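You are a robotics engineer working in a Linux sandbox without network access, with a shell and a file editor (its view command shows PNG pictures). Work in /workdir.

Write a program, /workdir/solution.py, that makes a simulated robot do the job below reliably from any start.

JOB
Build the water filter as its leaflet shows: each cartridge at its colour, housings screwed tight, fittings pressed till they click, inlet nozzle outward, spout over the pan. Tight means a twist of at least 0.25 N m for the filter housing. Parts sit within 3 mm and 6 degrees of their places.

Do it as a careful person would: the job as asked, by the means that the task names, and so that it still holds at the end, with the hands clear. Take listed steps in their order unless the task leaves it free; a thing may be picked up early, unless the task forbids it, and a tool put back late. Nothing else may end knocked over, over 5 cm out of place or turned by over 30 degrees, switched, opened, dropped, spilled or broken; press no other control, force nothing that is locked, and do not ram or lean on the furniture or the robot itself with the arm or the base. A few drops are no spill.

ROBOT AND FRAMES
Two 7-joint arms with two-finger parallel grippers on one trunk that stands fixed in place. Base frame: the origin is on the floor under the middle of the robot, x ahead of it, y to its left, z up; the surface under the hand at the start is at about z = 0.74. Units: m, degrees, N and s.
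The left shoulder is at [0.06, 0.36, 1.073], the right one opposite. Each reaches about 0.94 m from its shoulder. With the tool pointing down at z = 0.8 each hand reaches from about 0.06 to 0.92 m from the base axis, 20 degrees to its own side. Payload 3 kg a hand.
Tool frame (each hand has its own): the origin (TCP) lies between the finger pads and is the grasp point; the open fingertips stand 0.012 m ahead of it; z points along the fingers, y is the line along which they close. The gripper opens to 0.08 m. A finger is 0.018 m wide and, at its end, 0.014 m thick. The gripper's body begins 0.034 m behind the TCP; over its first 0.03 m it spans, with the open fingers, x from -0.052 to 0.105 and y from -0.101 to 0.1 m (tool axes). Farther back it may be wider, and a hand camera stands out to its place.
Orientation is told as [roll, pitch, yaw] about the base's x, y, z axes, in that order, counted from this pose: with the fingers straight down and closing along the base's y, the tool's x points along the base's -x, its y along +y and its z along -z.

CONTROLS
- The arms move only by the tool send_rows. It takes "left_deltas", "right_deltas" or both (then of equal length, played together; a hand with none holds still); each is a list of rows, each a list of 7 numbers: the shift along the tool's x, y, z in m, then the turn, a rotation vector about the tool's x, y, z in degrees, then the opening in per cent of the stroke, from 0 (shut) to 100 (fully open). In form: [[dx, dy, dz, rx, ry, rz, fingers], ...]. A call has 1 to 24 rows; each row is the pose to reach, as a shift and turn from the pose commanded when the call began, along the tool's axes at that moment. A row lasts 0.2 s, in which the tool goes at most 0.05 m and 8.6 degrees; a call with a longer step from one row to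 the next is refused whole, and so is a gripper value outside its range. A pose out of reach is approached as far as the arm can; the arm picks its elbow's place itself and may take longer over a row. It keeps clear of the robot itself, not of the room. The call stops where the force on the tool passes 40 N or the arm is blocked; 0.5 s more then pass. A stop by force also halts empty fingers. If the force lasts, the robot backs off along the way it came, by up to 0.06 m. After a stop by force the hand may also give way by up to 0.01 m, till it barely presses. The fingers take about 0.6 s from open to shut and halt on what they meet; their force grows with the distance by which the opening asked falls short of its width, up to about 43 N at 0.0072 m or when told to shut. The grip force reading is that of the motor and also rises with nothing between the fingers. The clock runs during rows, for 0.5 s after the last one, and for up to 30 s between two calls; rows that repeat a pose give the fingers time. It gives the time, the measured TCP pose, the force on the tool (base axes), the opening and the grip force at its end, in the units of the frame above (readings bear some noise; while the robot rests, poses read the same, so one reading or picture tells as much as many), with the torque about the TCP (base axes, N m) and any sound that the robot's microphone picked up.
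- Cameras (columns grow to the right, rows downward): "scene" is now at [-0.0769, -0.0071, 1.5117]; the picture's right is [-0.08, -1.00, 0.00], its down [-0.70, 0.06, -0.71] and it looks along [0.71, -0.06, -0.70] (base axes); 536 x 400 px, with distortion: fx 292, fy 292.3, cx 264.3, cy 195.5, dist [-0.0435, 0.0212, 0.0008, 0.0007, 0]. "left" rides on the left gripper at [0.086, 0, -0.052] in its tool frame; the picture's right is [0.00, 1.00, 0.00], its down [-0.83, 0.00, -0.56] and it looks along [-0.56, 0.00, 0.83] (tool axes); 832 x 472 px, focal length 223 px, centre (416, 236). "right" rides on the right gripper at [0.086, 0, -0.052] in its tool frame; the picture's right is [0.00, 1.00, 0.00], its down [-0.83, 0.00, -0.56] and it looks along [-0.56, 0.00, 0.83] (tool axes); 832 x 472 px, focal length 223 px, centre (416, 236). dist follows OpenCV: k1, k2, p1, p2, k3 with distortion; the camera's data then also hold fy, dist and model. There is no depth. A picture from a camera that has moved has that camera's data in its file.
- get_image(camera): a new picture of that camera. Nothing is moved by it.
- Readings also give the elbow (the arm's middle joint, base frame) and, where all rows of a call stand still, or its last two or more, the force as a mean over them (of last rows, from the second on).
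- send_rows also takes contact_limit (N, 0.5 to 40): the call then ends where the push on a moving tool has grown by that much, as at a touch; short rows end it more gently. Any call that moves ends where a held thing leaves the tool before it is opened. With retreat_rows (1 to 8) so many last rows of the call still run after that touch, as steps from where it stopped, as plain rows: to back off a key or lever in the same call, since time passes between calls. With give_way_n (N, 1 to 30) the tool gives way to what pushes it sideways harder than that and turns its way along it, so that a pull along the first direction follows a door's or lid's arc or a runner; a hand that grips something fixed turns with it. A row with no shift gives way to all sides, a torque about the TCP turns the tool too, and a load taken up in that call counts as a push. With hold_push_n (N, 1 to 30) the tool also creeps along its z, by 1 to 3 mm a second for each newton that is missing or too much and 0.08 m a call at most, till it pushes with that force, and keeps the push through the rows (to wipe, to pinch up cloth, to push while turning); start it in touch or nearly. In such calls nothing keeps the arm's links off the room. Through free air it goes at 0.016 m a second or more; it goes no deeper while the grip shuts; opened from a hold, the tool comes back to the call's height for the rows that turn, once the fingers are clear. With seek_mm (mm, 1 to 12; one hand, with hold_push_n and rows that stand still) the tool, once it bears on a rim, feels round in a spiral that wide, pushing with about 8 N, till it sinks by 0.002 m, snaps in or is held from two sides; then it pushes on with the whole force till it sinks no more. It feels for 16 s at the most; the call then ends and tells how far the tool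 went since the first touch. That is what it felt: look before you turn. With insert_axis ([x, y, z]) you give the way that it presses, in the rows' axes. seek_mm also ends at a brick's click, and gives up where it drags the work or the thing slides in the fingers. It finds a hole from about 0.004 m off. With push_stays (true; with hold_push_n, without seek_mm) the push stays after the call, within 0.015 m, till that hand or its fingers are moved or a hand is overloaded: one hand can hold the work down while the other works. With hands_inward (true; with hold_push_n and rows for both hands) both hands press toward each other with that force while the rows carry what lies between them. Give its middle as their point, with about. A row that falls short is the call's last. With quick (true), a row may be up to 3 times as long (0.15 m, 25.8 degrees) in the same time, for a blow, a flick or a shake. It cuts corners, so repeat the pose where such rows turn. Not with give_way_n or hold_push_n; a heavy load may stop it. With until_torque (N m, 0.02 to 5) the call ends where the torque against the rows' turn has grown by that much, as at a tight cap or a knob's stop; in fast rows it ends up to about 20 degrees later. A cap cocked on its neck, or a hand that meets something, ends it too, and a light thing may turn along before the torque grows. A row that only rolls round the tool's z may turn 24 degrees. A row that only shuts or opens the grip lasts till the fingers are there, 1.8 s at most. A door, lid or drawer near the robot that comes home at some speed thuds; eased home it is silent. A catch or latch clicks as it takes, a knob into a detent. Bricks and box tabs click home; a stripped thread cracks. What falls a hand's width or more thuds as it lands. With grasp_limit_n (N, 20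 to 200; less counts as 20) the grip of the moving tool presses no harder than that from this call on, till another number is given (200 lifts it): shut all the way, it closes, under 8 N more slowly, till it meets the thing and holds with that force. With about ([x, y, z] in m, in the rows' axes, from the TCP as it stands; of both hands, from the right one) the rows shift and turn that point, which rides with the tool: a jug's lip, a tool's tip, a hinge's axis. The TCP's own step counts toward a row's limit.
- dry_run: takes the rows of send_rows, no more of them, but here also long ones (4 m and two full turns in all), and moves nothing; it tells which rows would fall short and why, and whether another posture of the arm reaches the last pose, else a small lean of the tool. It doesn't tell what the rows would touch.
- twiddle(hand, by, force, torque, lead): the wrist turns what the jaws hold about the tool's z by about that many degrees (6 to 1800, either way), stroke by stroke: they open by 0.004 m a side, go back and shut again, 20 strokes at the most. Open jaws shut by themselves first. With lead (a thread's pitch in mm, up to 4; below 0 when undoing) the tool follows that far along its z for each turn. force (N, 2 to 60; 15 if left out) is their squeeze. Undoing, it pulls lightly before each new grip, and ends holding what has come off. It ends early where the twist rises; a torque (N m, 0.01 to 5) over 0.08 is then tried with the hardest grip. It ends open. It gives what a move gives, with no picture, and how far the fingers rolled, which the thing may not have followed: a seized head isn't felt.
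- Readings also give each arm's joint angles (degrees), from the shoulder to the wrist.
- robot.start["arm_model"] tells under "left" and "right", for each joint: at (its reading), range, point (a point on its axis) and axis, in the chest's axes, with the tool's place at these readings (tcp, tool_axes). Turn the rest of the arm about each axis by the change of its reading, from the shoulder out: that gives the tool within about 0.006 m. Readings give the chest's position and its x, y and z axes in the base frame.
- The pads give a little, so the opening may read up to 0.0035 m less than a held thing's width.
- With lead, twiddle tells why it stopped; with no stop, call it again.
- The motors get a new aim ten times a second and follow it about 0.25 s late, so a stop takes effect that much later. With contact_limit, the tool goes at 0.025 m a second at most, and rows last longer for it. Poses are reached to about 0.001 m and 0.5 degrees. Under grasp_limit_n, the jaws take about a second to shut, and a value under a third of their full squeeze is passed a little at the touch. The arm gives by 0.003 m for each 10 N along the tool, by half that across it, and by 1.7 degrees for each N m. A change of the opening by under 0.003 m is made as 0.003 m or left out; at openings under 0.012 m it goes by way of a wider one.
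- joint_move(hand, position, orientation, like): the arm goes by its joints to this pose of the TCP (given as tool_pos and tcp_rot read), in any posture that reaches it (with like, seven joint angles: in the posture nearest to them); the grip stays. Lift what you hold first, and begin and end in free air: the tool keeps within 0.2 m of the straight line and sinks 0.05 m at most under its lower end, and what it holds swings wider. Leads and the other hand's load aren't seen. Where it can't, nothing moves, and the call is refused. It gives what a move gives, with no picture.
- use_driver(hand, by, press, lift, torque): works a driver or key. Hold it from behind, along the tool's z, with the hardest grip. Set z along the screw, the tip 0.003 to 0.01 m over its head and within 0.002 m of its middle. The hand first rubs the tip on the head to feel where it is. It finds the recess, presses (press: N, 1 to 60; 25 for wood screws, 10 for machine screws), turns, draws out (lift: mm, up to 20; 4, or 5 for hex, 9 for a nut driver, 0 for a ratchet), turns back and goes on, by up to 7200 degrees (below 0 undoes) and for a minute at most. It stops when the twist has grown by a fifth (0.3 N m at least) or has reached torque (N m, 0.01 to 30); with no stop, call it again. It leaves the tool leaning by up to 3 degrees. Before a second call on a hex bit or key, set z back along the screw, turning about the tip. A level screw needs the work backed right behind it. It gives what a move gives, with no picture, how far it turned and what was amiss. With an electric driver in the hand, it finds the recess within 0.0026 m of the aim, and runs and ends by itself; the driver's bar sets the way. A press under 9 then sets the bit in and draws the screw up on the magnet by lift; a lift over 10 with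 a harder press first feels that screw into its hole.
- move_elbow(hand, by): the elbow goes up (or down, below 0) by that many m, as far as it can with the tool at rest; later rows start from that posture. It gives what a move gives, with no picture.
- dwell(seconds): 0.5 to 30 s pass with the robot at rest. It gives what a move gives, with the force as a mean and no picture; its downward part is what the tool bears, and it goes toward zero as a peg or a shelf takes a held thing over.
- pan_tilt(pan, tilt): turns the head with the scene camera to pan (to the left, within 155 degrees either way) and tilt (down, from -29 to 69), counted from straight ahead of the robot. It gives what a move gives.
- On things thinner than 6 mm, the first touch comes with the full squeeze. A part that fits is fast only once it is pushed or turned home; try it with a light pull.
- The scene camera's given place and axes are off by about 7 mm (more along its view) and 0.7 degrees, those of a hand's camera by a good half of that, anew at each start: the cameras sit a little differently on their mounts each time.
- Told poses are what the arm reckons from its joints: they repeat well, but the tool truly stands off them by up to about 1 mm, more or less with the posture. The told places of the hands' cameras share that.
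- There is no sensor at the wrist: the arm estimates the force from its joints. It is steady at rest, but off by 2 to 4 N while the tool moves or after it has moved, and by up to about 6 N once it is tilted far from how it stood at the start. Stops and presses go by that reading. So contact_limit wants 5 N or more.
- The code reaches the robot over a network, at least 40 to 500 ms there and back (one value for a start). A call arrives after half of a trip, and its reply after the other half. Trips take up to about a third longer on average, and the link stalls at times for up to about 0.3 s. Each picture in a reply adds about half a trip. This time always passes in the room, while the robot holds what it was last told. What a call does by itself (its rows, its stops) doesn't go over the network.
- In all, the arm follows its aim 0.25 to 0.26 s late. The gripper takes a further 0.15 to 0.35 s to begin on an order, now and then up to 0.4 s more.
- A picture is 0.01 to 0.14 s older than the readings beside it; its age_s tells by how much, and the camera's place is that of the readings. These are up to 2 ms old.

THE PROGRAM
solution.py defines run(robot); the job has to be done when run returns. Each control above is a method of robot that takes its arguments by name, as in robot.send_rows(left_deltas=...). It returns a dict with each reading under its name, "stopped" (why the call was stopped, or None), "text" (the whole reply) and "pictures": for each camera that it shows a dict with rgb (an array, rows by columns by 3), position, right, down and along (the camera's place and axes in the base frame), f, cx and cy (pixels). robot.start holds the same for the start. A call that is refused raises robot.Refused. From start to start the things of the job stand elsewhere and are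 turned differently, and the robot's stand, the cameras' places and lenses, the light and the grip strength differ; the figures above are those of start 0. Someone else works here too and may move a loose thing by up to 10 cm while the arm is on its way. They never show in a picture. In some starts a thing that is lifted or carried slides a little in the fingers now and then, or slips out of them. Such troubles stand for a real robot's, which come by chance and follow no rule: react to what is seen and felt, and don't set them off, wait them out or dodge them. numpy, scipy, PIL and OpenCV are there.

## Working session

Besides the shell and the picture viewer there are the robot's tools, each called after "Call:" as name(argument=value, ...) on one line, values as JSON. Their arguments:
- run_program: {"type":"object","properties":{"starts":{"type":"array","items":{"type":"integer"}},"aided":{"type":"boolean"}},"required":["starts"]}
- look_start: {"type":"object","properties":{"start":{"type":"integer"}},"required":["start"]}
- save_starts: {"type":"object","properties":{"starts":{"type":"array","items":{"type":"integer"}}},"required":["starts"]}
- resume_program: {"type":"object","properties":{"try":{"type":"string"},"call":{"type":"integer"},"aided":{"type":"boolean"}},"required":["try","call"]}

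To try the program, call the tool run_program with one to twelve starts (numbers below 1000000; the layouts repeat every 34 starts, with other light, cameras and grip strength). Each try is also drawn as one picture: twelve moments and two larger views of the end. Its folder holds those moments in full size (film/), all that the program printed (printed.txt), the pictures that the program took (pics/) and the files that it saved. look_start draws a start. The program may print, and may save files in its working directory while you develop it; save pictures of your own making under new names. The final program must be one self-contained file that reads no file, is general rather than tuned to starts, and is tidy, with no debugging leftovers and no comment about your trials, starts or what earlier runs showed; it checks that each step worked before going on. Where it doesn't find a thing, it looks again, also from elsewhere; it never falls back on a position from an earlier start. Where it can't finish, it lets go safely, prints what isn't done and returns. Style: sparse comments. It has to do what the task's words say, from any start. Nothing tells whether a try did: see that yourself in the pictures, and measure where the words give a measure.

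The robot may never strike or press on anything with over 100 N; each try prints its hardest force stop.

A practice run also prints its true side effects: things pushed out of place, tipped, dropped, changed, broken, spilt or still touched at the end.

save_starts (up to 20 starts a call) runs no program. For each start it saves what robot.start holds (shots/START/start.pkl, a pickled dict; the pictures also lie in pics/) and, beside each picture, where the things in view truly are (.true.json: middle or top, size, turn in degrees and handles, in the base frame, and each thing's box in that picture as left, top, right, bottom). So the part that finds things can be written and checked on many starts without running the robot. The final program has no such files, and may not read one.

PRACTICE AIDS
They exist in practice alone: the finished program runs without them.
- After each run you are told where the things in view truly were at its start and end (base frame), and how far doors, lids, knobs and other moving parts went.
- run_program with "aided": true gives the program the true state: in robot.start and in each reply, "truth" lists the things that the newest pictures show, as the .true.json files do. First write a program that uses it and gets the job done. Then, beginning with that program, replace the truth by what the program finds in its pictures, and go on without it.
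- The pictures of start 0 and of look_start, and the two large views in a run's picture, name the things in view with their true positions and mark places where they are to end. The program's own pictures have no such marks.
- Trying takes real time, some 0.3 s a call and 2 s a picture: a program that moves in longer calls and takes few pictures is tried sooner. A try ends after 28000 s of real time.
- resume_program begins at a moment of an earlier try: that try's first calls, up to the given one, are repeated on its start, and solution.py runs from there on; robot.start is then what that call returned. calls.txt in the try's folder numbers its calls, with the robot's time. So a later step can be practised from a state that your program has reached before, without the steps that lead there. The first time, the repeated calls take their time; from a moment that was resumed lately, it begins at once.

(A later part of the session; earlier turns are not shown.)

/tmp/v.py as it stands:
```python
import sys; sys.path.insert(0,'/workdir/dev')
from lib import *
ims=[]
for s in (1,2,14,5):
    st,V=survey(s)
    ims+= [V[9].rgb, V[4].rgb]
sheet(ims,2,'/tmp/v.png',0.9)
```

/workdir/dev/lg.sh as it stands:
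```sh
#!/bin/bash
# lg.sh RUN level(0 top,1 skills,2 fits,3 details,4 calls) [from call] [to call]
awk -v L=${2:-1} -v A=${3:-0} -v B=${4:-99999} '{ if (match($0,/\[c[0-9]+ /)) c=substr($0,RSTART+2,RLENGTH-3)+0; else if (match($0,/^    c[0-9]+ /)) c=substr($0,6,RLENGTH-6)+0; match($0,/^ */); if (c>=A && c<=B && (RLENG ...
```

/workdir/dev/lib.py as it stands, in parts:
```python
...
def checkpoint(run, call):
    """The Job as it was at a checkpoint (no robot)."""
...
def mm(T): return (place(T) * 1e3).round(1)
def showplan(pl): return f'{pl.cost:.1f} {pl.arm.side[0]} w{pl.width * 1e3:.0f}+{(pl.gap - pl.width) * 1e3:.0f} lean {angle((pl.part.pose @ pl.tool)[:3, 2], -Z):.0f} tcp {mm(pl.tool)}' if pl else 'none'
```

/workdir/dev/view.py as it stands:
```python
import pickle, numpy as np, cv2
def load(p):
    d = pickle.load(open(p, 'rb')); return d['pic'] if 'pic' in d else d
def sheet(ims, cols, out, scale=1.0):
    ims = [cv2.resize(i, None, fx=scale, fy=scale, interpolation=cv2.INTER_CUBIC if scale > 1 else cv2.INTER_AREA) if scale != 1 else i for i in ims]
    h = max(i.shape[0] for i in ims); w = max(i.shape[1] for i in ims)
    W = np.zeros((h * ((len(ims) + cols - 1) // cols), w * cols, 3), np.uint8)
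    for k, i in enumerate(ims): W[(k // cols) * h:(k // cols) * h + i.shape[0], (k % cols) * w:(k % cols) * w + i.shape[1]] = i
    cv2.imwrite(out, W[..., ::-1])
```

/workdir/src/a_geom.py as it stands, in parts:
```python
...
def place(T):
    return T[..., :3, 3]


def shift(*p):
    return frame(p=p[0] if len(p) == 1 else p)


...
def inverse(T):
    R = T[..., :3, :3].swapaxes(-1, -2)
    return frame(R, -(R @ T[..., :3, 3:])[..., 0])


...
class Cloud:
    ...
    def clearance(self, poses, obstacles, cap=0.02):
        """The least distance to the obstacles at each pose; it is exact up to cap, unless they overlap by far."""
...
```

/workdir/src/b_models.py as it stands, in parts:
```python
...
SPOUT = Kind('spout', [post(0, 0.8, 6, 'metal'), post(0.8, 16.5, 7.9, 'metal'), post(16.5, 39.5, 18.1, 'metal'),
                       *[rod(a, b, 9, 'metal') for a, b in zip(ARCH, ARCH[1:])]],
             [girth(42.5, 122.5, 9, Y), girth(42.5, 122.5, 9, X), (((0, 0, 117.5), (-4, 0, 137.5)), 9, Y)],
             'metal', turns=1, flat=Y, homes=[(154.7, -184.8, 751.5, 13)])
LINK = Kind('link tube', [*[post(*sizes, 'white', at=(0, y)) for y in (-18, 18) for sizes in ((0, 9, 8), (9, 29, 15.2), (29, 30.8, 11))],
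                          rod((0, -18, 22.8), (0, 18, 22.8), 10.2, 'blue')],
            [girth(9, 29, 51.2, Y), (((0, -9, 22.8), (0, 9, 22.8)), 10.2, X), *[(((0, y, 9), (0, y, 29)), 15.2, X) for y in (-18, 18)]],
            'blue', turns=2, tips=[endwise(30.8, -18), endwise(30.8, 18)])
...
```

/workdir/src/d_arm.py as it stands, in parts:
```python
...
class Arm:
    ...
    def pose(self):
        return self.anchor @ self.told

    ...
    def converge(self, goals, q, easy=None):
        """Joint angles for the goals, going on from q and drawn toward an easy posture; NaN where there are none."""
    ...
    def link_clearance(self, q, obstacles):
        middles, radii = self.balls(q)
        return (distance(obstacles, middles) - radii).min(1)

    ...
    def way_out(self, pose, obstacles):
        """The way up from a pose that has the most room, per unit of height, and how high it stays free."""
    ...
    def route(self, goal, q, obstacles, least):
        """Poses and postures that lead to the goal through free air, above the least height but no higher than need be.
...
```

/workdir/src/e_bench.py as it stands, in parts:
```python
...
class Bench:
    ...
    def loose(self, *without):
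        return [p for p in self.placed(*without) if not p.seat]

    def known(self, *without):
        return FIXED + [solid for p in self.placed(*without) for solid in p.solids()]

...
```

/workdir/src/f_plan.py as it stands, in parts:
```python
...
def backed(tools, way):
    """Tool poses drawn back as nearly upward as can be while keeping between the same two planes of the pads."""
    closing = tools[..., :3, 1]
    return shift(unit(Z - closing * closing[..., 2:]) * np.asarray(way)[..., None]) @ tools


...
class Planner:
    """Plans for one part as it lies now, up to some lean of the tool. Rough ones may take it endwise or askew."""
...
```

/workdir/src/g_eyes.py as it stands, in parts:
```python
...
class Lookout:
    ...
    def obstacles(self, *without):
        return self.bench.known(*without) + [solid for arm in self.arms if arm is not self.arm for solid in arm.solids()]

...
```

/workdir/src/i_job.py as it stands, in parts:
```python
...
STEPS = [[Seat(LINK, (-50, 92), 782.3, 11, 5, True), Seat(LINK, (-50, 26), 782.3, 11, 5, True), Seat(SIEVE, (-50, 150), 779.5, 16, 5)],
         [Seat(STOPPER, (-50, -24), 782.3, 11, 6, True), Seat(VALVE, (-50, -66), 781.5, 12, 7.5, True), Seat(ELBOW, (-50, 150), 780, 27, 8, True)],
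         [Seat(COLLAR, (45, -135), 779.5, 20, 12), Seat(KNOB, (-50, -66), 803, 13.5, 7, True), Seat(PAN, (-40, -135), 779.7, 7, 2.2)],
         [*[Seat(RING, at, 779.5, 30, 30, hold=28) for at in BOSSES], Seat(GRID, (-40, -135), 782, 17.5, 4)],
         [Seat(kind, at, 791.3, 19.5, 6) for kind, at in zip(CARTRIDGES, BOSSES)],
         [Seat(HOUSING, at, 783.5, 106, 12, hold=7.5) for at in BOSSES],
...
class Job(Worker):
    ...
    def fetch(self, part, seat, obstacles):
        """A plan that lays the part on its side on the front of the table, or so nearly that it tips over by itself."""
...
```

```bash
cd /workdir; cat src/b_models.py src/e_bench.py
```

```text
# The things. Places are in the frame of the filter's base: origin under its middle, z from the floor.

TABLE = 0.740
BOSSES = [(40, 125), (40, 40), (40, -45)]
RING_STANDS = [(-45, 340), (-45, 250), (50, -365)]


def tray(x, y, wall, zs, colour, at=(0, 0)):
    sides = [block((s * (x - wall), s * x), (-y, y), zs, colour) for s in (-1, 1)]
    sides += [block((wall - x, x - wall), (s * (y - wall), s * y), zs, colour) for s in (-1, 1)]
    return moved(shift(at[0] / 1e3, at[1] / 1e3, 0), sides)


SOCKETS = [post(780, 793, 18.5, 'grey', 12, (-50, 150)),
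           *[post(780, 791.3, 16.5, 'grey', 8.6, (-50, y)) for y in (110, 74, 44, 8, -24)],
           post(780, 791.4, 21.6, 'grey', 12.5, (-50, -66)), post(780, 797, 18.4, 'grey', 8.8, (45, -135)),
           *tray(34, 32, 3, (780, 784.4), 'grey', (-40, -135))]
MOUNTS = [solid for at in BOSSES for solid in (post(780, 791.7, 42.4, 'white', at=at), post(791.7, 808, 12.7, 'white', at=at))]
LABELS = [block((-5.75, 5.75), (y - 27.5, y + 27.5), (779.9, 780.3), colour)
          for (_, y), colour in zip(BOSSES, ('white', 'black', 'orange'))]
SLAB = [block((-81, 81), (-176, 176), (749, 779), 'any'), block((-79, 79), (-174, 174), (770, 780), 'pale')]
BOARD = [block((-90, 180), (-421, 421), (700, 749), 'board'),
         *[post(749, 760.5, 21, 'board', 8, (143, y)) for y in (128, 92, 48, 12, -45)],
         post(749, 761.2, 25, 'board', 12, (143, -110)), post(749, 767.5, 18, 'board', 8, (154.7, -184.8)),
         *[solid for (x, y), d, w in [(at, 42.6, 28) for at in RING_STANDS] + [((135, -330), 18, 18)]
           for solid in (post(749, 760, d, 'board', at=(x, y)), block((x - 5, x + 5), (y - w, y + w), (749, 758), 'board'))]]
MARKS = SOCKETS + LABELS + BOARD[1:8]
ROOM = [block((-500, 500), (-660, 640), (600, 740), 'table'),
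        block((0, 30), (-900, 900), (0, 310), 'any').moved(shift(0.239, 0, TABLE) @ turn(Y, 30)),
        block((-600, 600), (635, 800), (0, 2000), 'any'),
        block((-74, 169), (-660, -441), (740, 820), 'any'), block((-107, 202), (-660, -474), (740, 840), 'any'),
        *[post(740, 820, 66, 'any', at=(x, -474)) for x in (-74, 169)]]
FIXED = ROOM + BOARD + SLAB + SOCKETS + MOUNTS + LABELS


def fingers(gap):
    g = gap * 500
    return [block((-x, x), (s * (g + y0), s * (g + y1)), zs, 'any') for s in (-1, 1) for x, y0, y1, zs in
            ((9, 0, 14, (-7, 12)), (10, 4, 19, (-14, -7)), (10.5, 5, 23, (-22, -14)), (10.5, 5, 26.5, (-40, -22)))]


def pads(gap):
    return [block((-9, 9), (s * gap * 500, s * (gap * 500 + 9)), (-5.2, 8.9), 'black') for s in (-1, 1)]


PALM = [block((-19, 19), (-99, 99), (-55, -41), 'any'), block((-23, 23), (-102, 102), (-112, -50), 'any'),
        block((-14, 14), (-93, 93), (-42, -34), 'any'), block((-31, 31), (-60, 60), (-112, -62), 'any'),
        block((-52, 0), (-19, 19), (-82, -46), 'any'),
        block((-10, 10), (-16, 16), (-26, -3.5), 'any').moved(shift(0.086, 0, -0.052) @ turn(Y, -34.3)),
        rod((28, 0, -95), (90, 0, -70), 24, 'any'), post(-170, -110, 92, 'any'),
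        *[rod((0, 0, -138), (40, y, -138), 50, 'any') for y in (-95, 95)]]
PALM_IN_VIEW = block((-19, 19), (-99, 99), (-55, -31), 'any')


def sphere_points(n):
    k = np.arange(n) + 0.5
    z, a = 1 - 2 * k / n, k * np.pi * (3 - 5 ** 0.5)
    return np.c_[np.sqrt(1 - z * z) * np.cos(a), np.sqrt(1 - z * z) * np.sin(a), z]


DIRECTIONS = sphere_points(160)


class Kind:
    """What a part looks like and how it can be held. It is written upright on z = 0 and kept about its middle.

    turns is how many places round z look alike (0: all); with ends, it is the same upside down; it lies on a side that faces flat.
    A grip is two ends of the line that the pads press on, the width there, and the closing axis (None: any across z).
    tips are grips that only do for carrying it somewhere, look is its shape to the eye where the solids are too rough for that.
    key is the colour that gives it away, upright how much likelier it stands than not, homes the stands made for it.
    """

    def __init__(self, name, solids, grips=(), key='', turns=0, ends=False, flat=X, upright=0.0, homes=(), tips=(), look=()):
        self.name, self.key, self.turns, self.ends, self.flat, self.upright = name, key, turns, ends, flat, upright
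        heights = np.vstack([s.outline(X, 1)[0] for s in solids])[:, 2]
        self.middle = (heights.min() + heights.max()) / 2
        self.solids = moved(shift(0, 0, -self.middle), solids)
        self.grips, self.tips = ([(np.array(line) / 1e3 - Z * self.middle, width / 1e3, axis) for line, width, axis in g] for g in (grips, tips))
        self.homes = [self.standing(*home) for home in homes]
        self.seen = moved(shift(0, 0, -self.middle), look) or [s for s in self.solids if s.colour != 'clear']
        step = np.sqrt(sum(norm(s.patches(0.01)[1]).sum() for s in self.seen) / 300)
        pieces = [(*s.patches(step), s.colour) for s in self.seen]
        points, areas = np.vstack([p for p, _, _ in pieces]), np.vstack([a for _, a, _ in pieces])
        outer = distance(self.seen, points + unit(areas) * 3e-4) > 0
        self.points, self.areas = points[outer].astype(np.float32), areas[outer].astype(np.float32)
        self.colours = np.concatenate([[c] * len(p) for p, _, c in pieces])[outer]
        lifted = self.points + unit(self.areas) * 3e-4
        self.open_to = np.isinf(cast(self.seen, lifted, DIRECTIONS[:, None]))
        self.cloud = Cloud(self.solids, max(0.003, step))
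        self.radius = norm(self.cloud.points).max()

    def standing(self, x, y, z, yaw=0):
        return shift(x / 1e3, y / 1e3, z / 1e3 + self.middle) @ turn(Z, yaw)

    def levelled(self, pose):
        """The nearest pose in which the part could stand or lie on a level top."""
        up = pose[2, :3]
        sides = [self.flat, -self.flat] if self.turns else [unit(up * (1, 1, 0))]
        return pose @ swing(max([Z, -Z, *sides], key=lambda side: side @ up), up)

    def alike(self, pose):
        """Poses in which the part looks the same."""
        poses = pose @ turn(Z, np.arange(0, 360, 360 / (self.turns or 12)))
        return np.vstack([poses, poses @ turn(X, 180)]) if self.ends else poses

    def nearest(self, pose, other):
        """The pose that looks like the first and is turned least from the other."""
        pose = min(self.alike(pose), key=lambda T: norm(rotvec(T @ inverse(other))))
        return pose if self.turns else frame((swing(other[:3, 2], pose[:3, 2]) @ other)[:3, :3], place(pose))


def girth(z0, z1, width, axis=None):
    return ((0, 0, z0), (0, 0, z1)), width, axis


def endwise(height, y=0):
    return ((0, y - 2.5, height / 2), (0, y + 2.5, height / 2)), height, Z


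def wall(way, slant):
    middle, along = way * 24.2 + Z * 2, unit(Z + way * slant) * 2
    return (middle - along, middle + along), 6.5, unit(way - Z * slant)


def cartridge(name, body, caps):
    return Kind(name + ' cartridge', [post(0, 4, 32.6, caps, 14.5), post(4, 91, 32, body, 14.5), post(91, 95, 32.6, caps, 14.5)],
                [girth(4, 91, 32)], body, ends=True)


ARCH = [(0, 0, 39.5), (0, 0, 122.5), (-3.5, 0, 135.5), (-13, 0, 146.5), (-26, 0, 151.2), (-62, 0, 152.5), (-74, 0, 149.5),
        (-83, 0, 140), (-85.8, 0, 128.5), (-85.9, 0, 111.5)]
SPOUT = Kind('spout', [post(0, 0.8, 6, 'metal'), post(0.8, 16.5, 7.9, 'metal'), post(16.5, 39.5, 18.1, 'metal'),
                       *[rod(a, b, 9, 'metal') for a, b in zip(ARCH, ARCH[1:])]],
             [girth(42.5, 122.5, 9, Y), girth(42.5, 122.5, 9, X), (((0, 0, 117.5), (-4, 0, 137.5)), 9, Y)],
             'metal', turns=1, flat=Y, homes=[(154.7, -184.8, 751.5, 13)])
LINK = Kind('link tube', [*[post(*sizes, 'white', at=(0, y)) for y in (-18, 18) for sizes in ((0, 9, 8), (9, 29, 15.2), (29, 30.8, 11))],
                          rod((0, -18, 22.8), (0, 18, 22.8), 10.2, 'blue')],
            [girth(9, 29, 51.2, Y), (((0, -9, 22.8), (0, 9, 22.8)), 10.2, X), *[(((0, y, 9), (0, y, 29)), 15.2, X) for y in (-18, 18)]],
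            'blue', turns=2, tips=[endwise(30.8, -18), endwise(30.8, 18)])
SIEVE = Kind('inlet sieve', [post(0, 26, 11, 'red')], [girth(0, 26, 11)], 'red', ends=True, tips=[endwise(26)])
VALVE = Kind('tap valve', [post(0, 10.3, 12, 'brass'), post(10.3, 21.7, 17.6, 'brass'), post(21.7, 32, 7.5, 'brass')],
             [girth(10.3, 21.7, 17.6)], 'brass', tips=[endwise(32)])
STOPPER = Kind('flush stopper', [post(0, 9, 8, 'black'), post(9, 24.7, 15.6, 'black')], [girth(9, 24.7, 15.6)], 'black',
               tips=[endwise(24.7)])
ELBOW = Kind('inlet elbow', [post(0, 28, 27, 'white', 20), post(28, 37.5, 27, 'white'), post(37.5, 40, 22.5, 'white'),
                             rod((0, 10, 32), (0, 27, 32), 13, 'white'), rod((0, 27, 32), (0, 30.7, 32), 11, 'red')],
             [girth(0, 37.5, 27), (((0, 8.6, 27), (0, 8.6, 37)), 44.2, Y)], 'white', turns=1, tips=[endwise(40)])
COLLAR = Kind('spout collar', [post(0, 5.5, 33, 'metal', 19.6), post(5.5, 9, 28, 'metal', 19.6)], [girth(0, 5.5, 33)],
              'metal', upright=0.15, homes=[(135, -330, 758)])
PAN = Kind('drip pan', [block((-27.4, 27.4), (-25.3, 25.3), (0, 2.5), 'black'), *tray(29.7, 27.6, 2.3, (0, 18), 'black')],
           [girth(0, 18, 56, Y), girth(0, 18, 60, X)], 'black', turns=2, upright=0.15)
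KNOB = Kind('tap knob', [post(0, 11, 29.5, 'blue', 8), post(11, 15, 29.5, 'blue'), post(15, 17, 26.5, 'blue')],
            [girth(0, 15, 29.5)], 'blue', upright=0.15)
HOOP = circle(1, 1, 20) * 25.7 + Z * 2
RING = Kind('sealing ring', [post(0, 4, 54.4, 'black', 45.2)], [wall(way, slant) for way in circle(1, 1, 24) for slant in (0, 0.33, -0.33)],
            'black', ends=True, homes=[(x, y, 758) for x, y in RING_STANDS],
            look=[rod(a, b, 5, 'black') for a, b in zip(HOOP, np.roll(HOOP, 1, 0))])
GRID = Kind('drip grid', [*[block((x - 2, x + 2), (-24, 24), (10, 12.5), 'metal') for x in range(-24, 25, 8)],
                          *[block((-26, 26), (s * 20, s * 23.5), (0, 10), 'metal') for s in (-1, 1)],
                          block((-10, 10), (-1.25, 1.25), (12.5, 24.5), 'metal')],
            [girth(12.5, 24.5, 2.5, Y), girth(0, 12.5, 48, Y)], 'metal', turns=2, upright=0.1)
CARTRIDGES = [cartridge('sediment', 'white', 'blue'), cartridge('carbon', 'black', 'white'), cartridge('mineral', 'orange', 'white')]
HOUSING = Kind('filter housing', [post(0, 14, 55.3, 'blue', 46), post(14, 104.4, 51, 'clear', 46),
                                  post(104.4, 118, 55.3, 'blue'), post(118, 121, 51, 'blue')],
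               [girth(104.4, 118, 55.3), girth(22, 103, 51)], 'blue')


# What is on the bench, and finding it.

LARGE = [CARTRIDGES[2], HOUSING, CARTRIDGES[1], CARTRIDGES[0], SPOUT]
SMALL = [RING, COLLAR, PAN, KNOB, LINK, GRID, ELBOW, SIEVE, VALVE, STOPPER]


class Part:
    """One part: its pose is None while it is missing, and counts from the tool while it is held.

    last is where it went missing, failed the tool poses with which it couldn't be taken, stage how it was last set down,
    trust how sure its way of lying is, studied whether it has just been seen from all sides, pushes how often it was pressed
    or screwed in its seat, fast whether it was felt or heard to be home, and seat where it is fitted.
    """

    def __init__(self, kind):
        self.kind, self.failed, self.pushes, self.trust = kind, [], 0, 0.0
        self.held = self.fast = self.studied = False
        self.pose = self.last = self.stage = self.seat = None

    def settle(self, found, pose):
        self.pose, self.trust = pose, min(found.lead, 0.3)

    def solids(self):
        return moved(self.pose, self.kind.solids)

    def lose(self):
        self.last, self.pose, self.stage, self.seat = self.pose, None, None, None


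class Bench:
    def __init__(self):
        self.parts = [Part(kind) for kind in LARGE + SMALL for _ in range({HOUSING: 3, RING: 3, LINK: 2}.get(kind, 1))]
        self.vacant = []

    def placed(self, *without):
        return [p for p in self.parts if p.pose is not None and not p.held and p not in without]

    def loose(self, *without):
        return [p for p in self.placed(*without) if not p.seat]

    def known(self, *without):
        return FIXED + [solid for p in self.placed(*without) for solid in p.solids()]

    def unsure(self):
        """Where the tall parts that are missing may be."""
        solids = moved(SPOUT.homes[0], SPOUT.solids) if self.missing(SPOUT) else []
        for last in (p.last for p in self.missing() if p.kind in LARGE):
            anywhere = block((-380, 240), (-440, 640), (740, 875), 'any')
            solids.append(anywhere if last is None else post(740, 875, 300, 'any', at=place(last)[:2] * 1e3))
        return solids

    def missing(self, kind=None):
        return [p for p in self.parts if p.pose is None and kind in (None, p.kind)]

    def taken(self, point):
        """Whether a point lies in or right at a known part, its hollows included, or where a close look has shown nothing."""
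        parts = self.known()[len(FIXED):]
        return distance(ROOM[1:] + self.vacant + [Solid(s.pose, s.half, '', s.is_round) for s in parts], point) < 0.002

    def sweep(self, kind, views, area, tries, least):
        """Look for the missing parts of one kind: on their stands, and wherever their colour shows in the area."""
        grid = lattice(*area, (0.744, 0.79 + min(kind.radius, 0.07)), 0.004)
        for home in kind.homes:
            if self.missing(kind) and not self.taken(apply(home, kind.points[0])):
                search = Search(kind, views, self.known(), place(home), 0.01)
                found = search.best([], [home])
                if found and found.edges > 0.38 and found.seen > 0.5 and mismatch(kind, home, found.pose)[0] < 0.006:
                    self.missing(kind)[0].settle(found, search.rested(found).pose)
        if not self.missing(kind):
            return
        for spot in hot_spots([Window(view, self.known()) for view in views], kind.key, grid, 40):
            if self.missing(kind) and tries >= 0 and not self.taken(spot):
                search = Search(kind, views, self.known(), spot, kind.radius)
                found = search.best(search.around(spot))
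                if found and found.quality > least and not self.taken(place(found.pose)):
                    self.missing(kind)[0].settle(found, search.rested(found).pose)
                else:
                    tries -= 1

    def take_stock(self, views, area=((-0.36, 0.24), (-0.56, 0.6))):
        for kinds, tries, least in ((LARGE, 1, 0.55), (LARGE, 2, 0.48), (SMALL, 2, 0.6), (SMALL, 3, 0.54), (LARGE + SMALL, 6, 0.46)):
            for kind in kinds:
                if self.missing(kind):
                    self.sweep(kind, views, area, tries, least)
```

```bash
cd /workdir; grep -h "plan fetch spout" runs/025_start*/log.txt runs/024_start*/log.txt | sort | uniq -c | sort -rn | cut -c1-120 | awk 'NR<=400' | sed 's/ [0-9.]*s$//' | awk '{$1="";print}' | sort | uniq -c | sort -rn | head -20; cat > dev/t9.py <<'E'
from lib import *
job=checkpoint('025_start12',104); p=[q for q in job.bench.loose() if q.kind is SPOUT][0]; seat=STEPS[0][1]
print(mm(p.pose), mm(inverse(job.arm.anchor)))
obs=job.bench.known(p)
P=Planner(p,obs,job.arms)
ok=np.isfinite(P.costs)&np.isfinite(P.strains); print(len(P.costs),np.isfinite(P.costs).sum(),ok.sum())
for f in np.unique(P.family[np.isfinite(P.costs)]):
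    k=np.flatnonzero(P.family==f); k=k[P.costs[k].argmin()]; T=p.pose@P.tools[k]
    print(f,'cost %.1f strain %.1f'%(P.costs[k],P.strains[k]),mm(P.tools[k]),'z',T[:3,2].round(2),'y',T[:3,1].round(2))
E
dev/py dev/t9.py
```

```text
     12  plan fetch spout (152.3 -186.0 829.9) tilt 3 none
     12  plan fetch spout (152.3 -185.9 829.9) tilt 2 w/o none
     12  plan fetch spout (152.3 -185.9 829.9) tilt 2 none
     12  plan fetch spout (152.2 -185.7 829.9) tilt 2 w/o none
     12  plan fetch spout (152.2 -185.7 829.9) tilt 2 none
     11  plan fetch spout (152.3 -186.0 829.9) tilt 3 w/o none
      4  plan fetch spout (153.0 -185.8 830.0) tilt 2 w/o none
      4  plan fetch spout (153.0 -185.8 830.0) tilt 2 none
      3  plan fetch spout (152.4 -185.7 830.0) tilt 2 w/o none
      3  plan fetch spout (152.4 -185.7 830.0) tilt 2 none
      3  plan fetch spout (140.3 -266.1 757.6) tilt 93 w/o 2.1 r w10+16 lean 3
      2  plan fetch spout (152.4 -186.1 829.9) tilt 2 w/o none
      2  plan fetch spout (152.4 -186.1 829.9) tilt 2 none
      2  plan fetch spout (-8.6 -118.6 801.8) tilt 84 none
      2  plan fetch spout (-7.1 -118.5 798.9) tilt 79 none
      1  plan fetch spout collar (135.3 -330.2 762.5) tilt 0 3.7 r w33+16 lean 30
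      1  plan fetch spout collar (135.1 -330.2 762.5) tilt 0 3.5 r w33+16 lean 30
      1  plan fetch spout collar (135.0 -330.2 762.5) tilt 0 3.8 r w33+16 lean 30
      1  plan fetch spout (153.4 -185.5 829.1) tilt 0 6.7 r w10+24 lean 60
      1  plan fetch spout (153.4 -185.3 829.1) tilt 0 8.0 l w10+24 lean 60
[ 152.3 -185.9  829.9] [627.7  -4.3  -0.9]
937 522 272
4 cost 3.6 strain 0.1 [ 2.   0.  46.5] z [ 0.29  0.08 -0.95] y [-0.25  0.97  0.  ]
5 cost 1.6 strain 0.1 [ 2.   0.  41.8] z [ 0.04  0.01 -1.  ] y [-0.25  0.97  0.  ]
6 cost 0.9 strain 0.1 [ 0.   0.  41.8] z [-0.21 -0.05 -0.98] y [-0.25  0.97  0.  ]
7 cost 0.7 strain inf [ 0.   0.  32.4] z [-0.45 -0.11 -0.89] y [-0.25  0.97  0.  ]
8 cost 0.9 strain inf [ 0.   0.  22.9] z [-0.65 -0.17 -0.74] y [-0.25  0.97  0.  ]
9 cost 1.1 strain inf [ 0.   0.  13.5] z [-0.82 -0.21 -0.54] y [-0.25  0.97  0.  ]
10 cost 5.7 strain inf [-4.   0.  46.5] z [-0.92 -0.24 -0.3 ] y [-0.25  0.97  0.  ]
14 cost 2.0 strain inf [ 0.   0.  41.8] z [-0.82 -0.21 -0.54] y [ 0.25 -0.97 -0.  ]
15 cost 0.8 strain inf [ 0.   0.  18.2] z [-0.65 -0.17 -0.74] y [ 0.25 -0.97 -0.  ]
16 cost 0.7 strain inf [ 0.   0.  32.4] z [-0.45 -0.11 -0.89] y [ 0.25 -0.97 -0.  ]
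17 cost 0.7 strain 0.2 [ 0.   0.  41.8] z [-0.21 -0.05 -0.98] y [ 0.25 -0.97 -0.  ]
18 cost 1.0 strain 0.2 [ 2.   0.  41.8] z [ 0.04  0.01 -1.  ] y [ 0.25 -0.97 -0.  ]
19 cost 3.4 strain 0.2 [ 2.   0.  51.3] z [ 0.29  0.08 -0.95] y [ 0.25 -0.97 -0.  ]
26 cost 1.4 strain 1.4 [  0.    4.  -14.9] z [ 0.24 -0.83 -0.5 ] y [0.97 0.25 0.04]
32 cost 1.6 strain 0.2 [  0.   -4.  -14.9] z [-0.09  0.5  -0.86] y [0.97 0.25 0.04]
35 cost 2.3 strain 0.8 [  0.    0.  -10.2] z [-0.23  0.94 -0.26] y [0.97 0.25 0.04]
39 cost 1.4 strain 0.3 [  0.   -2.  -14.9] z [-0.2   0.85 -0.5 ] y [-0.97 -0.25 -0.04]
45 cost 1.6 strain 0.1 [  0.    4.  -14.9] z [ 0.16 -0.47 -0.87] y [-0.97 -0.25 -0.04]
48 cost 2.2 strain 0.9 [  0.    2.  -14.9] z [ 0.25 -0.93 -0.26] y [-0.97 -0.25 -0.04]
53 cost 3.9 strain 0.3 [-5.2  0.  64.8] z [ 0.67  0.18 -0.72] y [-0.25  0.97  0.  ]
54 cost 2.3 strain 0.1 [-3.6  0.  56.9] z [ 0.47  0.12 -0.88] y [-0.25  0.97  0.  ]
55 cost 1.5 strain 0.1 [-3.6  0.  56.9] z [ 0.23  0.06 -0.97] y [-0.25  0.97  0.  ]
56 cost 1.0 strain 0.1 [-3.6  0.  56.9] z [-0.02 -0.   -1.  ] y [-0.25  0.97  0.  ]
57 cost 0.8 strain 0.5 [ 0.8  0.  45.4] z [-0.27 -0.07 -0.96] y [-0.25  0.97  0.  ]
58 cost 1.0 strain inf [ 1.1  0.  43.5] z [-0.5  -0.13 -0.86] y [-0.25  0.97  0.  ]
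59 cost 1.3 strain inf [-0.8  0.  43.1] z [-0.7  -0.18 -0.69] y [-0.25  0.97  0.  ]
60 cost 1.8 strain inf [-1.2  0.  45. ] z [-0.85 -0.22 -0.48] y [-0.25  0.97  0.  ]
61 cost 3.9 strain inf [-4.   0.  58.9] z [-0.94 -0.24 -0.24] y [-0.25  0.97  0.  ]
65 cost 2.1 strain inf [-2.8  0.  53. ] z [-0.85 -0.22 -0.48] y [ 0.25 -0.97 -0.  ]
66 cost 1.3 strain inf [-0.8  0.  43.1] z [-0.7  -0.18 -0.69] y [ 0.25 -0.97 -0.  ]
67 cost 1.0 strain inf [ 1.1  0.  43.5] z [-0.5  -0.13 -0.86] y [ 0.25 -0.97 -0.  ]
68 cost 0.8 strain 0.6 [ 0.8  0.  45.4] z [-0.27 -0.07 -0.96] y [ 0.25 -0.97 -0.  ]
69 cost 0.8 strain 0.2 [-1.6  0.  47. ] z [-0.02 -0.   -1.  ] y [ 0.25 -0.97 -0.  ]
70 cost 1.0 strain 0.2 [-1.2  0.  55.3] z [ 0.23  0.06 -0.97] y [ 0.25 -0.97 -0.  ]
71 cost 2.4 strain 0.2 [-2.8  0.  63.2] z [ 0.47  0.12 -0.88] y [ 0.25 -0.97 -0.  ]
```

```bash
cd /workdir; cat > dev/t9.py <<'E'
from lib import *
job=checkpoint('025_start12',104); p=[q for q in job.bench.loose() if q.kind is SPOUT][0]; seat=STEPS[0][1]
obs=job.bench.known(p)
old=job.resting
def r(*a):
    t,c=old(*a); print('targets',len(t),np.unique((place(t)[:,:2]*1e3).round(),axis=0).tolist(),np.unique(c.round(0))); return t,c
job.resting=r
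oldr=Planner.reachable
def rr(s,costs,chosen,targets,goals):
    pl=oldr(s,costs,chosen,targets,goals); print('reach',len(costs),np.unique(s.family[chosen]),costs.min().round(1),len(pl)); return pl
Planner.reachable=rr
print(showplan(job.fetch(p,seat,obs)))
print([ (q.kind.name,mm(q.pose)[:2].tolist()) for q in job.bench.loose() if q.pose[0,3]<-0.08])
E
dev/py dev/t9.py; diff /tmp/src_024/i_job.py src/i_job.py | head -60
```

```text
targets 216 [[-230.0, 300.0], [-230.0, 360.0], [-230.0, 420.0]] [0. 1. 2. 3. 4. 5. 6. 7.]
reach 60 [35 39] 3.0 0
reach 21 [35 39] 3.6 0
reach 14 [35 39] 4.0 0
reach 18 [35 39] 4.1 0
reach 13 [35 39] 4.2 0
reach 8 [35 39] 4.5 0
reach 9 [35 39] 4.6 0
reach 5 [35 39] 4.8 0
reach 9 [35 39] 4.9 0
reach 7 [35 39] 5.0 0
reach 15 [26 35 39] 5.2 0
reach 11 [26 35 39] 5.3 0
reach 8 [26 35 39] 5.5 0
reach 11 [26 35 39 48] 5.8 0
reach 8 [26 35 39 48] 5.8 0
reach 6 [26 35 48] 6.0 0
reach 11 [26 35 48] 6.0 0
reach 14 [26 35 48] 6.0 0
reach 9 [26 35 48] 6.3 0
reach 12 [26 35 48] 6.6 0
none
[('drip pan', [-228.1, -220.2]), ('drip grid', [-178.3, -379.5])]
39c39
<          [Seat(COLLAR, (45, -135), 779.5, 20, 5), Seat(KNOB, (-50, -66), 803, 13.5, 7, True), Seat(PAN, (-40, -135), 779.7, 7, 2.2)],
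---
>          [Seat(COLLAR, (45, -135), 779.5, 20, 12), Seat(KNOB, (-50, -66), 803, 13.5, 7, True), Seat(PAN, (-40, -135), 779.7, 7, 2.2)],
43,44c43,44
<          [Seat(SPOUT, (45, -135), 782.2, 17, 5.5, True)]]
< SPOUT_STAND = Seat(SPOUT, (155, -185), 750.5, 18.5, 5.5, yaws=range(0, 360, 15))
---
>          [Seat(SPOUT, (45, -135), 782.2, 17, 4, True)]]
> SPOUT_STAND = Seat(SPOUT, (154.7, -184.8), 751, 18.5, 5.5, yaws=range(0, 360, 15))
98c98
<         if kind not in LARGE and not (plan and plan.cost < 4.5):
---
>         if not (plan and plan.cost < 4.5):
207a208,218
>     def reconsider(self, seat, thorough):
>         """After repeated trouble, look afresh at the loose parts round the seat, or at all of them."""
>         self.park()
>         for part in self.bench.loose():
>             if thorough:
>                 part.lose()
>             elif norm(place(part.pose) - place(seat.pose)) < part.kind.radius + 0.07:
>                 self.study(part)
>         if thorough:
>             self.survey()
> 
214c225
<         tries = collections.Counter()
---
>         tries, troubles = collections.Counter(), collections.Counter()
220a232,234
>                 if troubles[seat] >= 4:
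>                     troubles[seat] = 0
>                     self.reconsider(seat, tries[seat] > 10)
222a237
>                 troubles[seat] += 1
```

```bash
cd /workdir; W=200 dev/lg.sh 025_start16 3 36 107 | grep -v "w/o" | head -70; W=200 dev/lg.sh 025_start16 4 98 106 | grep "^    c"
```

```text
CALIBRATE right 5 0.7 (628.2 -54.7 -0.8)
  FOUND mineral cartridge (24.1 352.0 796.5) tilt 0 az -82 least 0.55 last q 0.65 e 0.55 f 0.67 s 6.9 lead 1.00
  FOUND filter housing (137.2 277.1 809.5) tilt 0 az -55 least 0.55 last q 0.61 e 0.51 f 0.51 s 8.2 lead 0.30
  FOUND filter housing (137.1 189.1 809.5) tilt 0 az -168 least 0.55 last q 0.61 e 0.51 f 0.51 s 8.2 lead 0.30
  FOUND filter housing (118.4 388.8 776.6) tilt 90 az -173 least 0.55 last q 0.61 e 0.51 f 0.51 s 8.2 lead 0.30
  FOUND carbon cartridge (69.2 219.1 796.5) tilt 0 az -173 least 0.55 last q 0.74 e 0.64 f 0.90 s 9.6 lead 1.00
  FOUND spout (152.2 -186.5 829.9) tilt 3 az -149 least 0.55 last q 0.50 e 0.44 f 0.24 s 6.7 lead 0.34
  FOUND sediment cartridge (40.4 296.8 796.5) tilt 0 az 157 least 0.48 last q 0.64 e 0.54 f 0.91 s 9.6 lead 1.00
  FOUND sealing ring (-45.1 340.7 760.0) tilt 0 az 103 least 0.6 last q 0.61 e 0.59 f 0.09 s 7.1 lead 1.00
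  FOUND sealing ring (-44.9 250.3 760.0) tilt 0 az 109 least 0.6 last q 0.61 e 0.59 f 0.09 s 7.1 lead 1.00
  FOUND sealing ring (50.3 -365.3 760.0) tilt 0 az -61 least 0.6 last q 0.61 e 0.59 f 0.09 s 7.1 lead 1.00
  FOUND spout collar (135.4 -330.3 762.5) tilt 0 az 35 least 0.6 last q 0.80 e 0.70 f 0.59 s 9.0 lead 0.39
  FOUND drip pan (-171.4 -161.3 749.0) tilt 0 az -23 least 0.6 last q 0.77 e 0.67 f 0.45 s 5.7 lead 0.46
  FOUND tap knob (136.4 -408.4 757.5) tilt 0 az -168 least 0.6 last q 0.73 e 0.63 f 0.75 s 8.4 lead 0.15
  FOUND link tube (208.2 134.5 747.6) tilt 90 az -173 least 0.6 last q 0.72 e 0.62 f 0.95 s 9.0 lead 0.76
  FOUND link tube (177.0 70.5 753.0) tilt 79 az -59 least 0.6 last q 0.72 e 0.62 f 0.95 s 9.0 lead 0.76
  FOUND drip grid (-65.0 -300.3 761.3) tilt 0 az 141 least 0.6 last q 0.88 e 0.78 f 0.74 s 4.5 lead 0.30
  FOUND inlet elbow (35.9 -291.8 762.2) tilt 90 az 138 least 0.6 last q 0.71 e 0.61 f 0.93 s 8.1 lead 0.47
  FOUND inlet sieve (174.6 -317.9 762.0) tilt 0 az -149 least 0.6 last q 0.74 e 0.64 f 0.78 s 7.9 lead 1.00
  FOUND tap valve (204.9 -80.3 748.8) tilt 90 az -147 least 0.6 last q 0.64 e 0.54 f 0.83 s 9.0 lead 0.14
  FOUND flush stopper (160.7 -9.9 756.8) tilt 90 az 7 least 0.6 last q 0.73 e 0.63 f 0.42 s 8.7 lead 0.32
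MISSING [] [c40 t60.2 r523 u104]
== link tube (-50.0 92.0 797.7) [c40 t60.2 r523 u104]
  plan direct link tube (208.2 134.5 747.6) tilt 90  none 3.9s
  plan direct link tube (177.0 70.5 753.0) tilt 79  none 1.6s
  plan stand link tube (208.2 134.5 747.6) tilt 90  none 3.9s
  plan stand link tube (177.0 70.5 753.0) tilt 79  none 1.7s
  plan fetch link tube (208.2 134.5 747.6) tilt 90  none 21.1s
  plan fetch link tube (177.0 70.5 753.0) tilt 79  8.0 l w51+10 lean 23 25.5s
 TAKE fetch link tube 16.0 l w51+10 lean 23 tcp (-11.0 2.5 9.6) [c40 t60.2 r580 u115]
   audit v11 filt 0.66/0.62/0.3 filt 0.66/0.81/0.4 filt 0.65/0.85/0.6 carb 0.69/0.87/0.4 spou 0.43/0.28/2.0
  LOCATE v[11, 12] link tube (177.0 70.5 753.0) -> (176.1 70.6 752.9) tilt 79 turn 0.8 q 0.78 e 0.68 f 0.97 s 2.6 lead 1.00
 TROUBLE the fingers have missed the link tube
 RECOVER link tube [c57 t121.6 r609 u117]
== link tube (-50.0 92.0 797.7) [c59 t125.6 r611 u117]
  plan direct link tube (208.2 134.5 747.6) tilt 90  none 0.7s
  plan direct link tube (176.1 70.6 752.9) tilt 79  none 0.3s
  plan stand link tube (208.2 134.5 747.6) tilt 90  none 1.2s
  plan stand link tube (176.1 70.6 752.9) tilt 79  none 0.7s
  plan fetch link tube (208.2 134.5 747.6) tilt 90  none 6.3s
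  plan fetch link tube (176.1 70.6 752.9) tilt 79  8.2 l w31+10 lean 13 9.5s
 TAKE fetch link tube 16.2 l w31+10 lean 13 tcp (-9.5 -25.0 2.1) [c59 t125.6 r629 u126]
   audit v13 mine 0.64/0.88/0.5 filt 0.69/-0.16/0.0 filt 0.59/0.39/0.5 filt 0.45/0.76/0.5 carb 0.73/0.76/1.3 sedi 0.51/0.92/1.1
  LOCATE v[13, 14] link tube (176.1 70.6 752.9) -> (171.5 68.8 755.3) tilt 69 turn 32.7 q 0.83 e 0.73 f 0.92 s 2.1 lead 0.94
 STUDY link tube [c70 t152.3 r646 u127]
  LOCATE v[13, 15, 16, 17] link tube (171.5 68.8 755.3) -> (171.6 69.1 756.3) tilt 69 turn 0.2 q 0.75 e 0.65 f 0.94 s 5.3 lead 0.93
 TROUBLE the link tube lies otherwise than it seemed
 RECOVER link tube [c87 t183.4 r666 u131]
== link tube (-50.0 92.0 797.7) [c88 t187.2 r667 u131]
  plan direct link tube (208.2 134.5 747.6) tilt 90  none 2.5s
  plan direct link tube (171.6 69.1 756.3) tilt 69  none 0.8s
  plan stand link tube (208.2 134.5 747.6) tilt 90  none 1.6s
  plan stand link tube (171.6 69.1 756.3) tilt 69  none 0.9s
  plan fetch link tube (208.2 134.5 747.6) tilt 90  none 9.5s
  plan fetch link tube (171.6 69.1 756.3) tilt 69  10.7 r w51+16 lean 41 7.9s
 TAKE fetch link tube 18.7 r w51+16 lean 41 tcp (-7.0 -3.5 13.7) [c88 t187.2 r691 u139]
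   audit v18 mine 0.66/0.74/0.6 filt 0.55/0.95/1.2 filt 0.59/0.69/1.4 filt 0.61/0.92/1.0 carb 0.68/0.73/0.9 sedi 0.62/0.90/1.0
  LOCATE v[18, 19] link tube (171.6 69.1 756.3) -> (172.1 68.6 755.8) tilt 68 turn 1.6 q 0.79 e 0.69 f 0.95 s 2.6 lead 1.00
 TROUBLE the fingers have missed the link tube
 RECOVER link tube [c103 t221.7 r707 u140]
== link tube (-50.0 92.0 797.7) [c104 t224.3 r708 u141]
  plan direct link tube (208.2 134.5 747.6) tilt 90  none 1.3s
  plan direct link tube (172.1 68.6 755.8) tilt 68  none 0.7s
  plan stand link tube (208.2 134.5 747.6) tilt 90  none 1.6s
  plan stand link tube (172.1 68.6 755.8) tilt 68  none 0.6s
  plan fetch link tube (208.2 134.5 747.6) tilt 90  none 6.8s
  plan fetch link tube (172.1 68.6 755.8) tilt 68  13.4 r w51+16 lean 40 11.4s
 TAKE fetch link tube 21.4 r w51+16 lean 40 tcp (-7.1 -2.4 12.0) [c104 t224.3 r731 u149]
 TROUBLE there is no free way
 RECOVER link tube [c105 t233.4 r734 u149]
    c99 214.3 r send_  p=(178.4 52.8 807.3) F=[-0.0, 1.0, 1.0] gap=67.0 
    c100 215.5 r send_  p=(172.1 58.1 772.6) F=[-0.0, 1.0, 1.0] gap=67.0 
    c101 217.0 r send_ {'contact_limit': 7} p=(170.4 58.2 768.5) F=[-0.0, 1.0, 1.0] gap=67.0 
    c102 219.0 r send_  p=(170.8 58.8 774.6) F=[-4.0, 1.0, 10.0] gap=12.5 
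    c103 221.7 r send_  p=(170.5 58.3 775.5) F=[-0.0, 1.0, 0.0] gap=66.7 
    c104 224.3 r send_  p=(170.0 58.2 929.1) F=[0.0, 2.0, -1.0] gap=66.7 
    c105 233.4 r send_  p=(170.3 58.1 929.6) F=[0.0, 1.0, -1.0] gap=66.7 
    c106 246.0 r send_  p=(170.3 58.1 929.6) F=[1.0, 1.0, -1.0] gap=66.7 
```

```bash
cd /workdir; cat dev/v.py; dev/py dev/v.py 025_start16 175 80 755 60 12 15 16 19; W=200 dev/lg.sh 025_start16 4 50 58 | grep "^    c"
```

```text
# v.py RUN x y z half n n n ... : crops round a place, with the known parts outlined if half is negative
from lib import *
run=sys.argv[1]; c=np.array(sys.argv[2:5],float)/1e3; half=float(sys.argv[5])/1e3; ims=[]
for n in map(int,sys.argv[6:]):
    job=replay(run,n); v=job.views[0]
    sol=[s for p in job.bench.parts if p.pose is not None and norm(place(job.where(p))-c)<abs(half)+p.kind.radius for s in moved(job.where(p),p.kind.solids)] if half<0 else []
    ims.append(label(bright(draw(v,sol or ROOM[3:4],SAME,abs(half),300,0.003 if abs(half)>0.06 else 0.0015,c)),f'v{n}'))
while len(ims)%4 and len(ims)>4: ims.append(ims[0]*0)
cv2.imwrite('/workdir/dev/o.png',np.vstack([np.hstack(ims[k:k+4]) for k in range(0,len(ims),4)])[...,::-1])
    c50 109.9 l dwell  p=(190.1 75.3 803.8) F=[-2.0, -0.0, 1.0] gap=61.0 
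    c52 112.1 l send_  p=(190.1 75.4 803.8) F=[-1.0, -0.0, 1.0] gap=61.0 
    c53 113.1 l send_  p=(188.0 71.6 786.9) F=[-1.0, 1.0, 1.0] gap=61.0 
    c54 115.3 l send_ {'contact_limit': 9} p=(185.8 67.1 768.6) F=[-2.0, 0.0, -1.0] gap=61.0 
    c55 116.9 l send_ {'contact_limit': 7} p=(185.0 66.8 765.9) F=[-0.0, 1.0, 1.0] gap=61.0 
    c56 118.8 l send_  p=(188.9 67.5 766.5) F=[11.0, -1.0, 0.0] gap=25.4 
    c57 121.6 l send_  p=(189.8 66.1 766.5) F=[-2.0, 2.0, -0.0] gap=60.7 
    c58 123.2 l send_ {'contact_limit': 9} p=(189.9 66.4 774.3) F=[-1.0, 0.0, -1.0] gap=60.7 
```

View /workdir/dev/o.png

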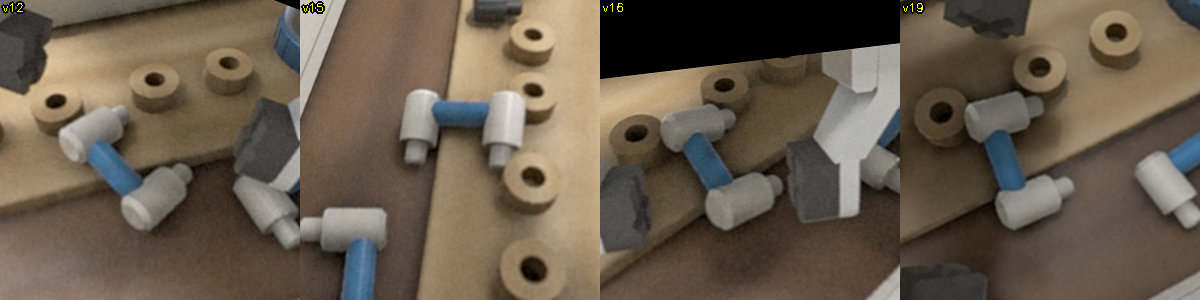

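```bash
cd /workdir; cat > dev/t9.py <<'E'
from lib import *
job=checkpoint('025_start16',104); p=min([q for q in job.bench.loose() if q.kind is LINK],key=lambda q:q.pose[0,3]); seat=STEPS[0][0]
obs=job.bench.known(p); pl=job.fetch(p,seat,obs); print(showplan(pl))
arm=pl.arm; hover=backed(p.pose@pl.tool,0.04); arm.opening=arm.gap=pl.gap; O=job.obstacles()
print(mm(arm.pose),np.degrees(arm.q).round(),np.degrees(pl.posture).round(), hover[:3,2])
print(arm.way_out(hover,O), arm.way_out(arm.pose,O), arm.clearance(hover[None],O), arm.link_clearance(np.array([arm.q,pl.posture]),O))
r=arm.route(hover,pl.posture,O,0.93); print(r[0] is None)
for h in (0.82,0.86,0.9,0.93,0.96,1.0):
    w,c=arm.way_out(hover,O); T=shift(w*(min(h,c)-hover[2,3]))@hover; print(h,mm(T),np.degrees(arm.converge(T[None],pl.posture)).round(),arm.clearance(T[None],O))
E
dev/py dev/t9.py
```

```text
13.4 r w51+16 lean 40 tcp [-7.1 -2.4 12. ]
[170.   58.2 929.1] [ 30.  50. -12.  73.  61.  43. 115.] [ 31.  66. -15.  61.  68.  43. 110.] [ 0.193  0.608 -0.77 ]
(array([0., 0., 1.]), inf) (array([0., 0., 1.]), inf) [0.02] [0.163 0.085]
True
0.82 [179.9  54.3 820. ] [[ 31.  64. -15.  63.  68.  44. 111.]] [0.02]
0.86 [179.9  54.3 860. ] [[ 32.  60. -17.  65.  67.  45. 113.]] [0.02]
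0.9 [179.9  54.3 900. ] [[nan nan nan nan nan nan nan]] [0.02]
0.93 [179.9  54.3 930. ] [[nan nan nan nan nan nan nan]] [0.02]
0.96 [179.9  54.3 960. ] [[nan nan nan nan nan nan nan]] [0.02]
1.0 [ 179.9   54.3 1000. ] [[nan nan nan nan nan nan nan]] [0.02]
```

```bash
cd /workdir; W=190 dev/lg.sh 025_start15 3 384 526 | grep -v "w/o\|audit\|^==\|RECOVER\|plan .* none"
```

```text
  plan fetch inlet elbow (49.7 -249.7 769.0) tilt 180  4.5 r w27+16 lean 30 47.6s
 TAKE fetch inlet elbow 12.5 r w27+16 lean 30 tcp (-3.9 -1.0 -9.6) [c384 t949.1 r1956 u287]
  LOCATE v[62, 63] inlet elbow (49.7 -249.7 769.0) -> (15.7 -244.3 762.2) tilt 90 turn 90.0 q 0.58 e 0.48 f 0.64 s 1.6 lead 0.31
 STUDY inlet elbow [c394 t1000.6 r1983 u289]
  LOCATE v[62, 64, 65, 66] inlet elbow (15.7 -244.3 762.2) -> (16.3 -247.5 762.2) tilt 90 turn 173.7 q 0.77 e 0.67 f 0.90 s 5.2 lead 0.42
 TROUBLE the inlet elbow lies otherwise than it seemed
  plan direct inlet elbow (16.3 -247.5 762.2) tilt 90  3.6 l w44+16 lean 53 12.5s
 TAKE direct inlet elbow 3.6 l w44+16 lean 53 tcp (4.0 8.6 16.6) [c411 t1054.6 r2031 u297]
  LOCATE v[67, 68] inlet elbow (16.3 -247.5 762.2) -> (16.3 -247.4 762.9) tilt 89 turn 15.7 q 0.81 e 0.71 f 0.98 s 2.4 lead 0.74
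 STUDY inlet elbow [c422 t1091.6 r2050 u299]
  LOCATE v[67, 69, 70, 71] inlet elbow (16.3 -247.4 762.9) -> (16.4 -247.3 762.2) tilt 90 turn 15.7 q 0.70 e 0.60 f 0.88 s 4.4 lead 0.44
 TROUBLE the inlet elbow lies otherwise than it seemed
  plan direct inlet elbow (16.4 -247.3 762.2) tilt 90  3.7 l w44+16 lean 52 22.9s
 TAKE direct inlet elbow 3.7 l w44+16 lean 52 tcp (4.0 8.6 16.6) [c442 t1153.0 r2112 u307]
  LOCATE v[72, 73] inlet elbow (16.4 -247.3 762.2) -> (16.4 -247.3 763.2) tilt 88 turn 17.8 q 0.76 e 0.66 f 0.97 s 2.3 lead 0.66
 STUDY inlet elbow [c453 t1200.0 r2135 u308]
  LOCATE v[72, 74, 75, 76] inlet elbow (16.4 -247.3 763.2) -> (16.6 -247.1 762.2) tilt 90 turn 17.8 q 0.69 e 0.59 f 0.88 s 4.4 lead 0.46
 TROUBLE the inlet elbow lies otherwise than it seemed
 RECONSIDER inlet elbow [c473 t1262.2 r2174 u312]
 STUDY carbon cartridge [c476 t1270.4 r2178 u312]
  LOCATE v[77, 78, 79, 80] carbon cartridge (40.0 229.1 796.5) -> (40.4 229.5 796.5) tilt 0 turn 0.0 q 0.69 e 0.59 f 0.80 s 4.3 lead 1.00
  plan direct inlet elbow (16.6 -247.1 762.2) tilt 90  3.6 l w44+16 lean 53 16.5s
 TAKE direct inlet elbow 3.6 l w44+16 lean 53 tcp (4.0 8.6 16.6) [c493 t1307.8 r2225 u320]
  LOCATE v[81, 82] inlet elbow (16.6 -247.1 762.2) -> (16.5 -247.4 762.2) tilt 90 turn 0.0 q 0.73 e 0.63 f 0.98 s 2.4 lead 0.76
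  INHAND v83 (6.4 8.6 15.6) d [0.2 0.3 0.2] r [-0.2  0.1  0.1] #0 q 0.72 e 0.62 f 0.93 s 1.2 lead 1.00
 INSERT inlet elbow [c512 t1367.5 r2257 u322]
  carried to (-50.0 150.0 800.0) tilt 0 lean 38 [c516 t1386.2 r2272 u322]
  INHAND v84 (6.6 8.9 15.7) d [0.1 0.1 0.1] r [ 0.1 -0.  -0.1] #0 q 0.65 e 0.55 f 0.51 s 1.2 lead 1.00
   register [-0.3 -0.2] 0.2 n 546 e 0.78
   lower 6 N -> 1.4 clicks 4 xy [-0.4  0.1]
   lower 20 N -> -0.3 clicks 5 xy [-0.4 -0. ]
DONE inlet elbow off [0. 0. 0.] turn 0.0 [c525 t1410.9 r2293 u323]
  plan direct spout collar (135.3 -330.2 762.5) tilt 0  5.6 r w33+16 lean 15 48.6s
 TAKE direct spout collar 5.6 r w33+16 lean 15 tcp (3.3 -2.2 10.3) [c525 t1410.9 r2341 u334]
```

```bash
cd /workdir; dev/py dev/v.py 025_start15 16 -247 762 -40 68 69 70 71 73 82 83 75; cp dev/o.png /tmp/a.png; dev/py dev/v.py 025_start15 -50 150 800 -45 84 $(dev/py - <<'E'
import pickle,glob,numpy as np
out=[]
for f in sorted(glob.glob('/workdir/runs/025_start15/v*.pkl'))[84:]:
    d=pickle.load(open(f,'rb')); T=d['anchor']@d['tool']@d['mount']; q=np.linalg.inv(T)@np.array([-.05,.15,.8,1])
    if 0<q[2]<0.3 and abs(q[0])<1.3*q[2] and abs(q[1])<0.8*q[2]: out.append(int(f[-7:-4]))
print(*out[:1],out[len(out)//2],out[-1])
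E
); python -c "
import cv2,numpy as np
cv2.imwrite('/workdir/dev/o.png',np.vstack([cv2.imread('/tmp/a.png'),cv2.imread('/workdir/dev/o.png')]))"
```

```text
(no output)
```

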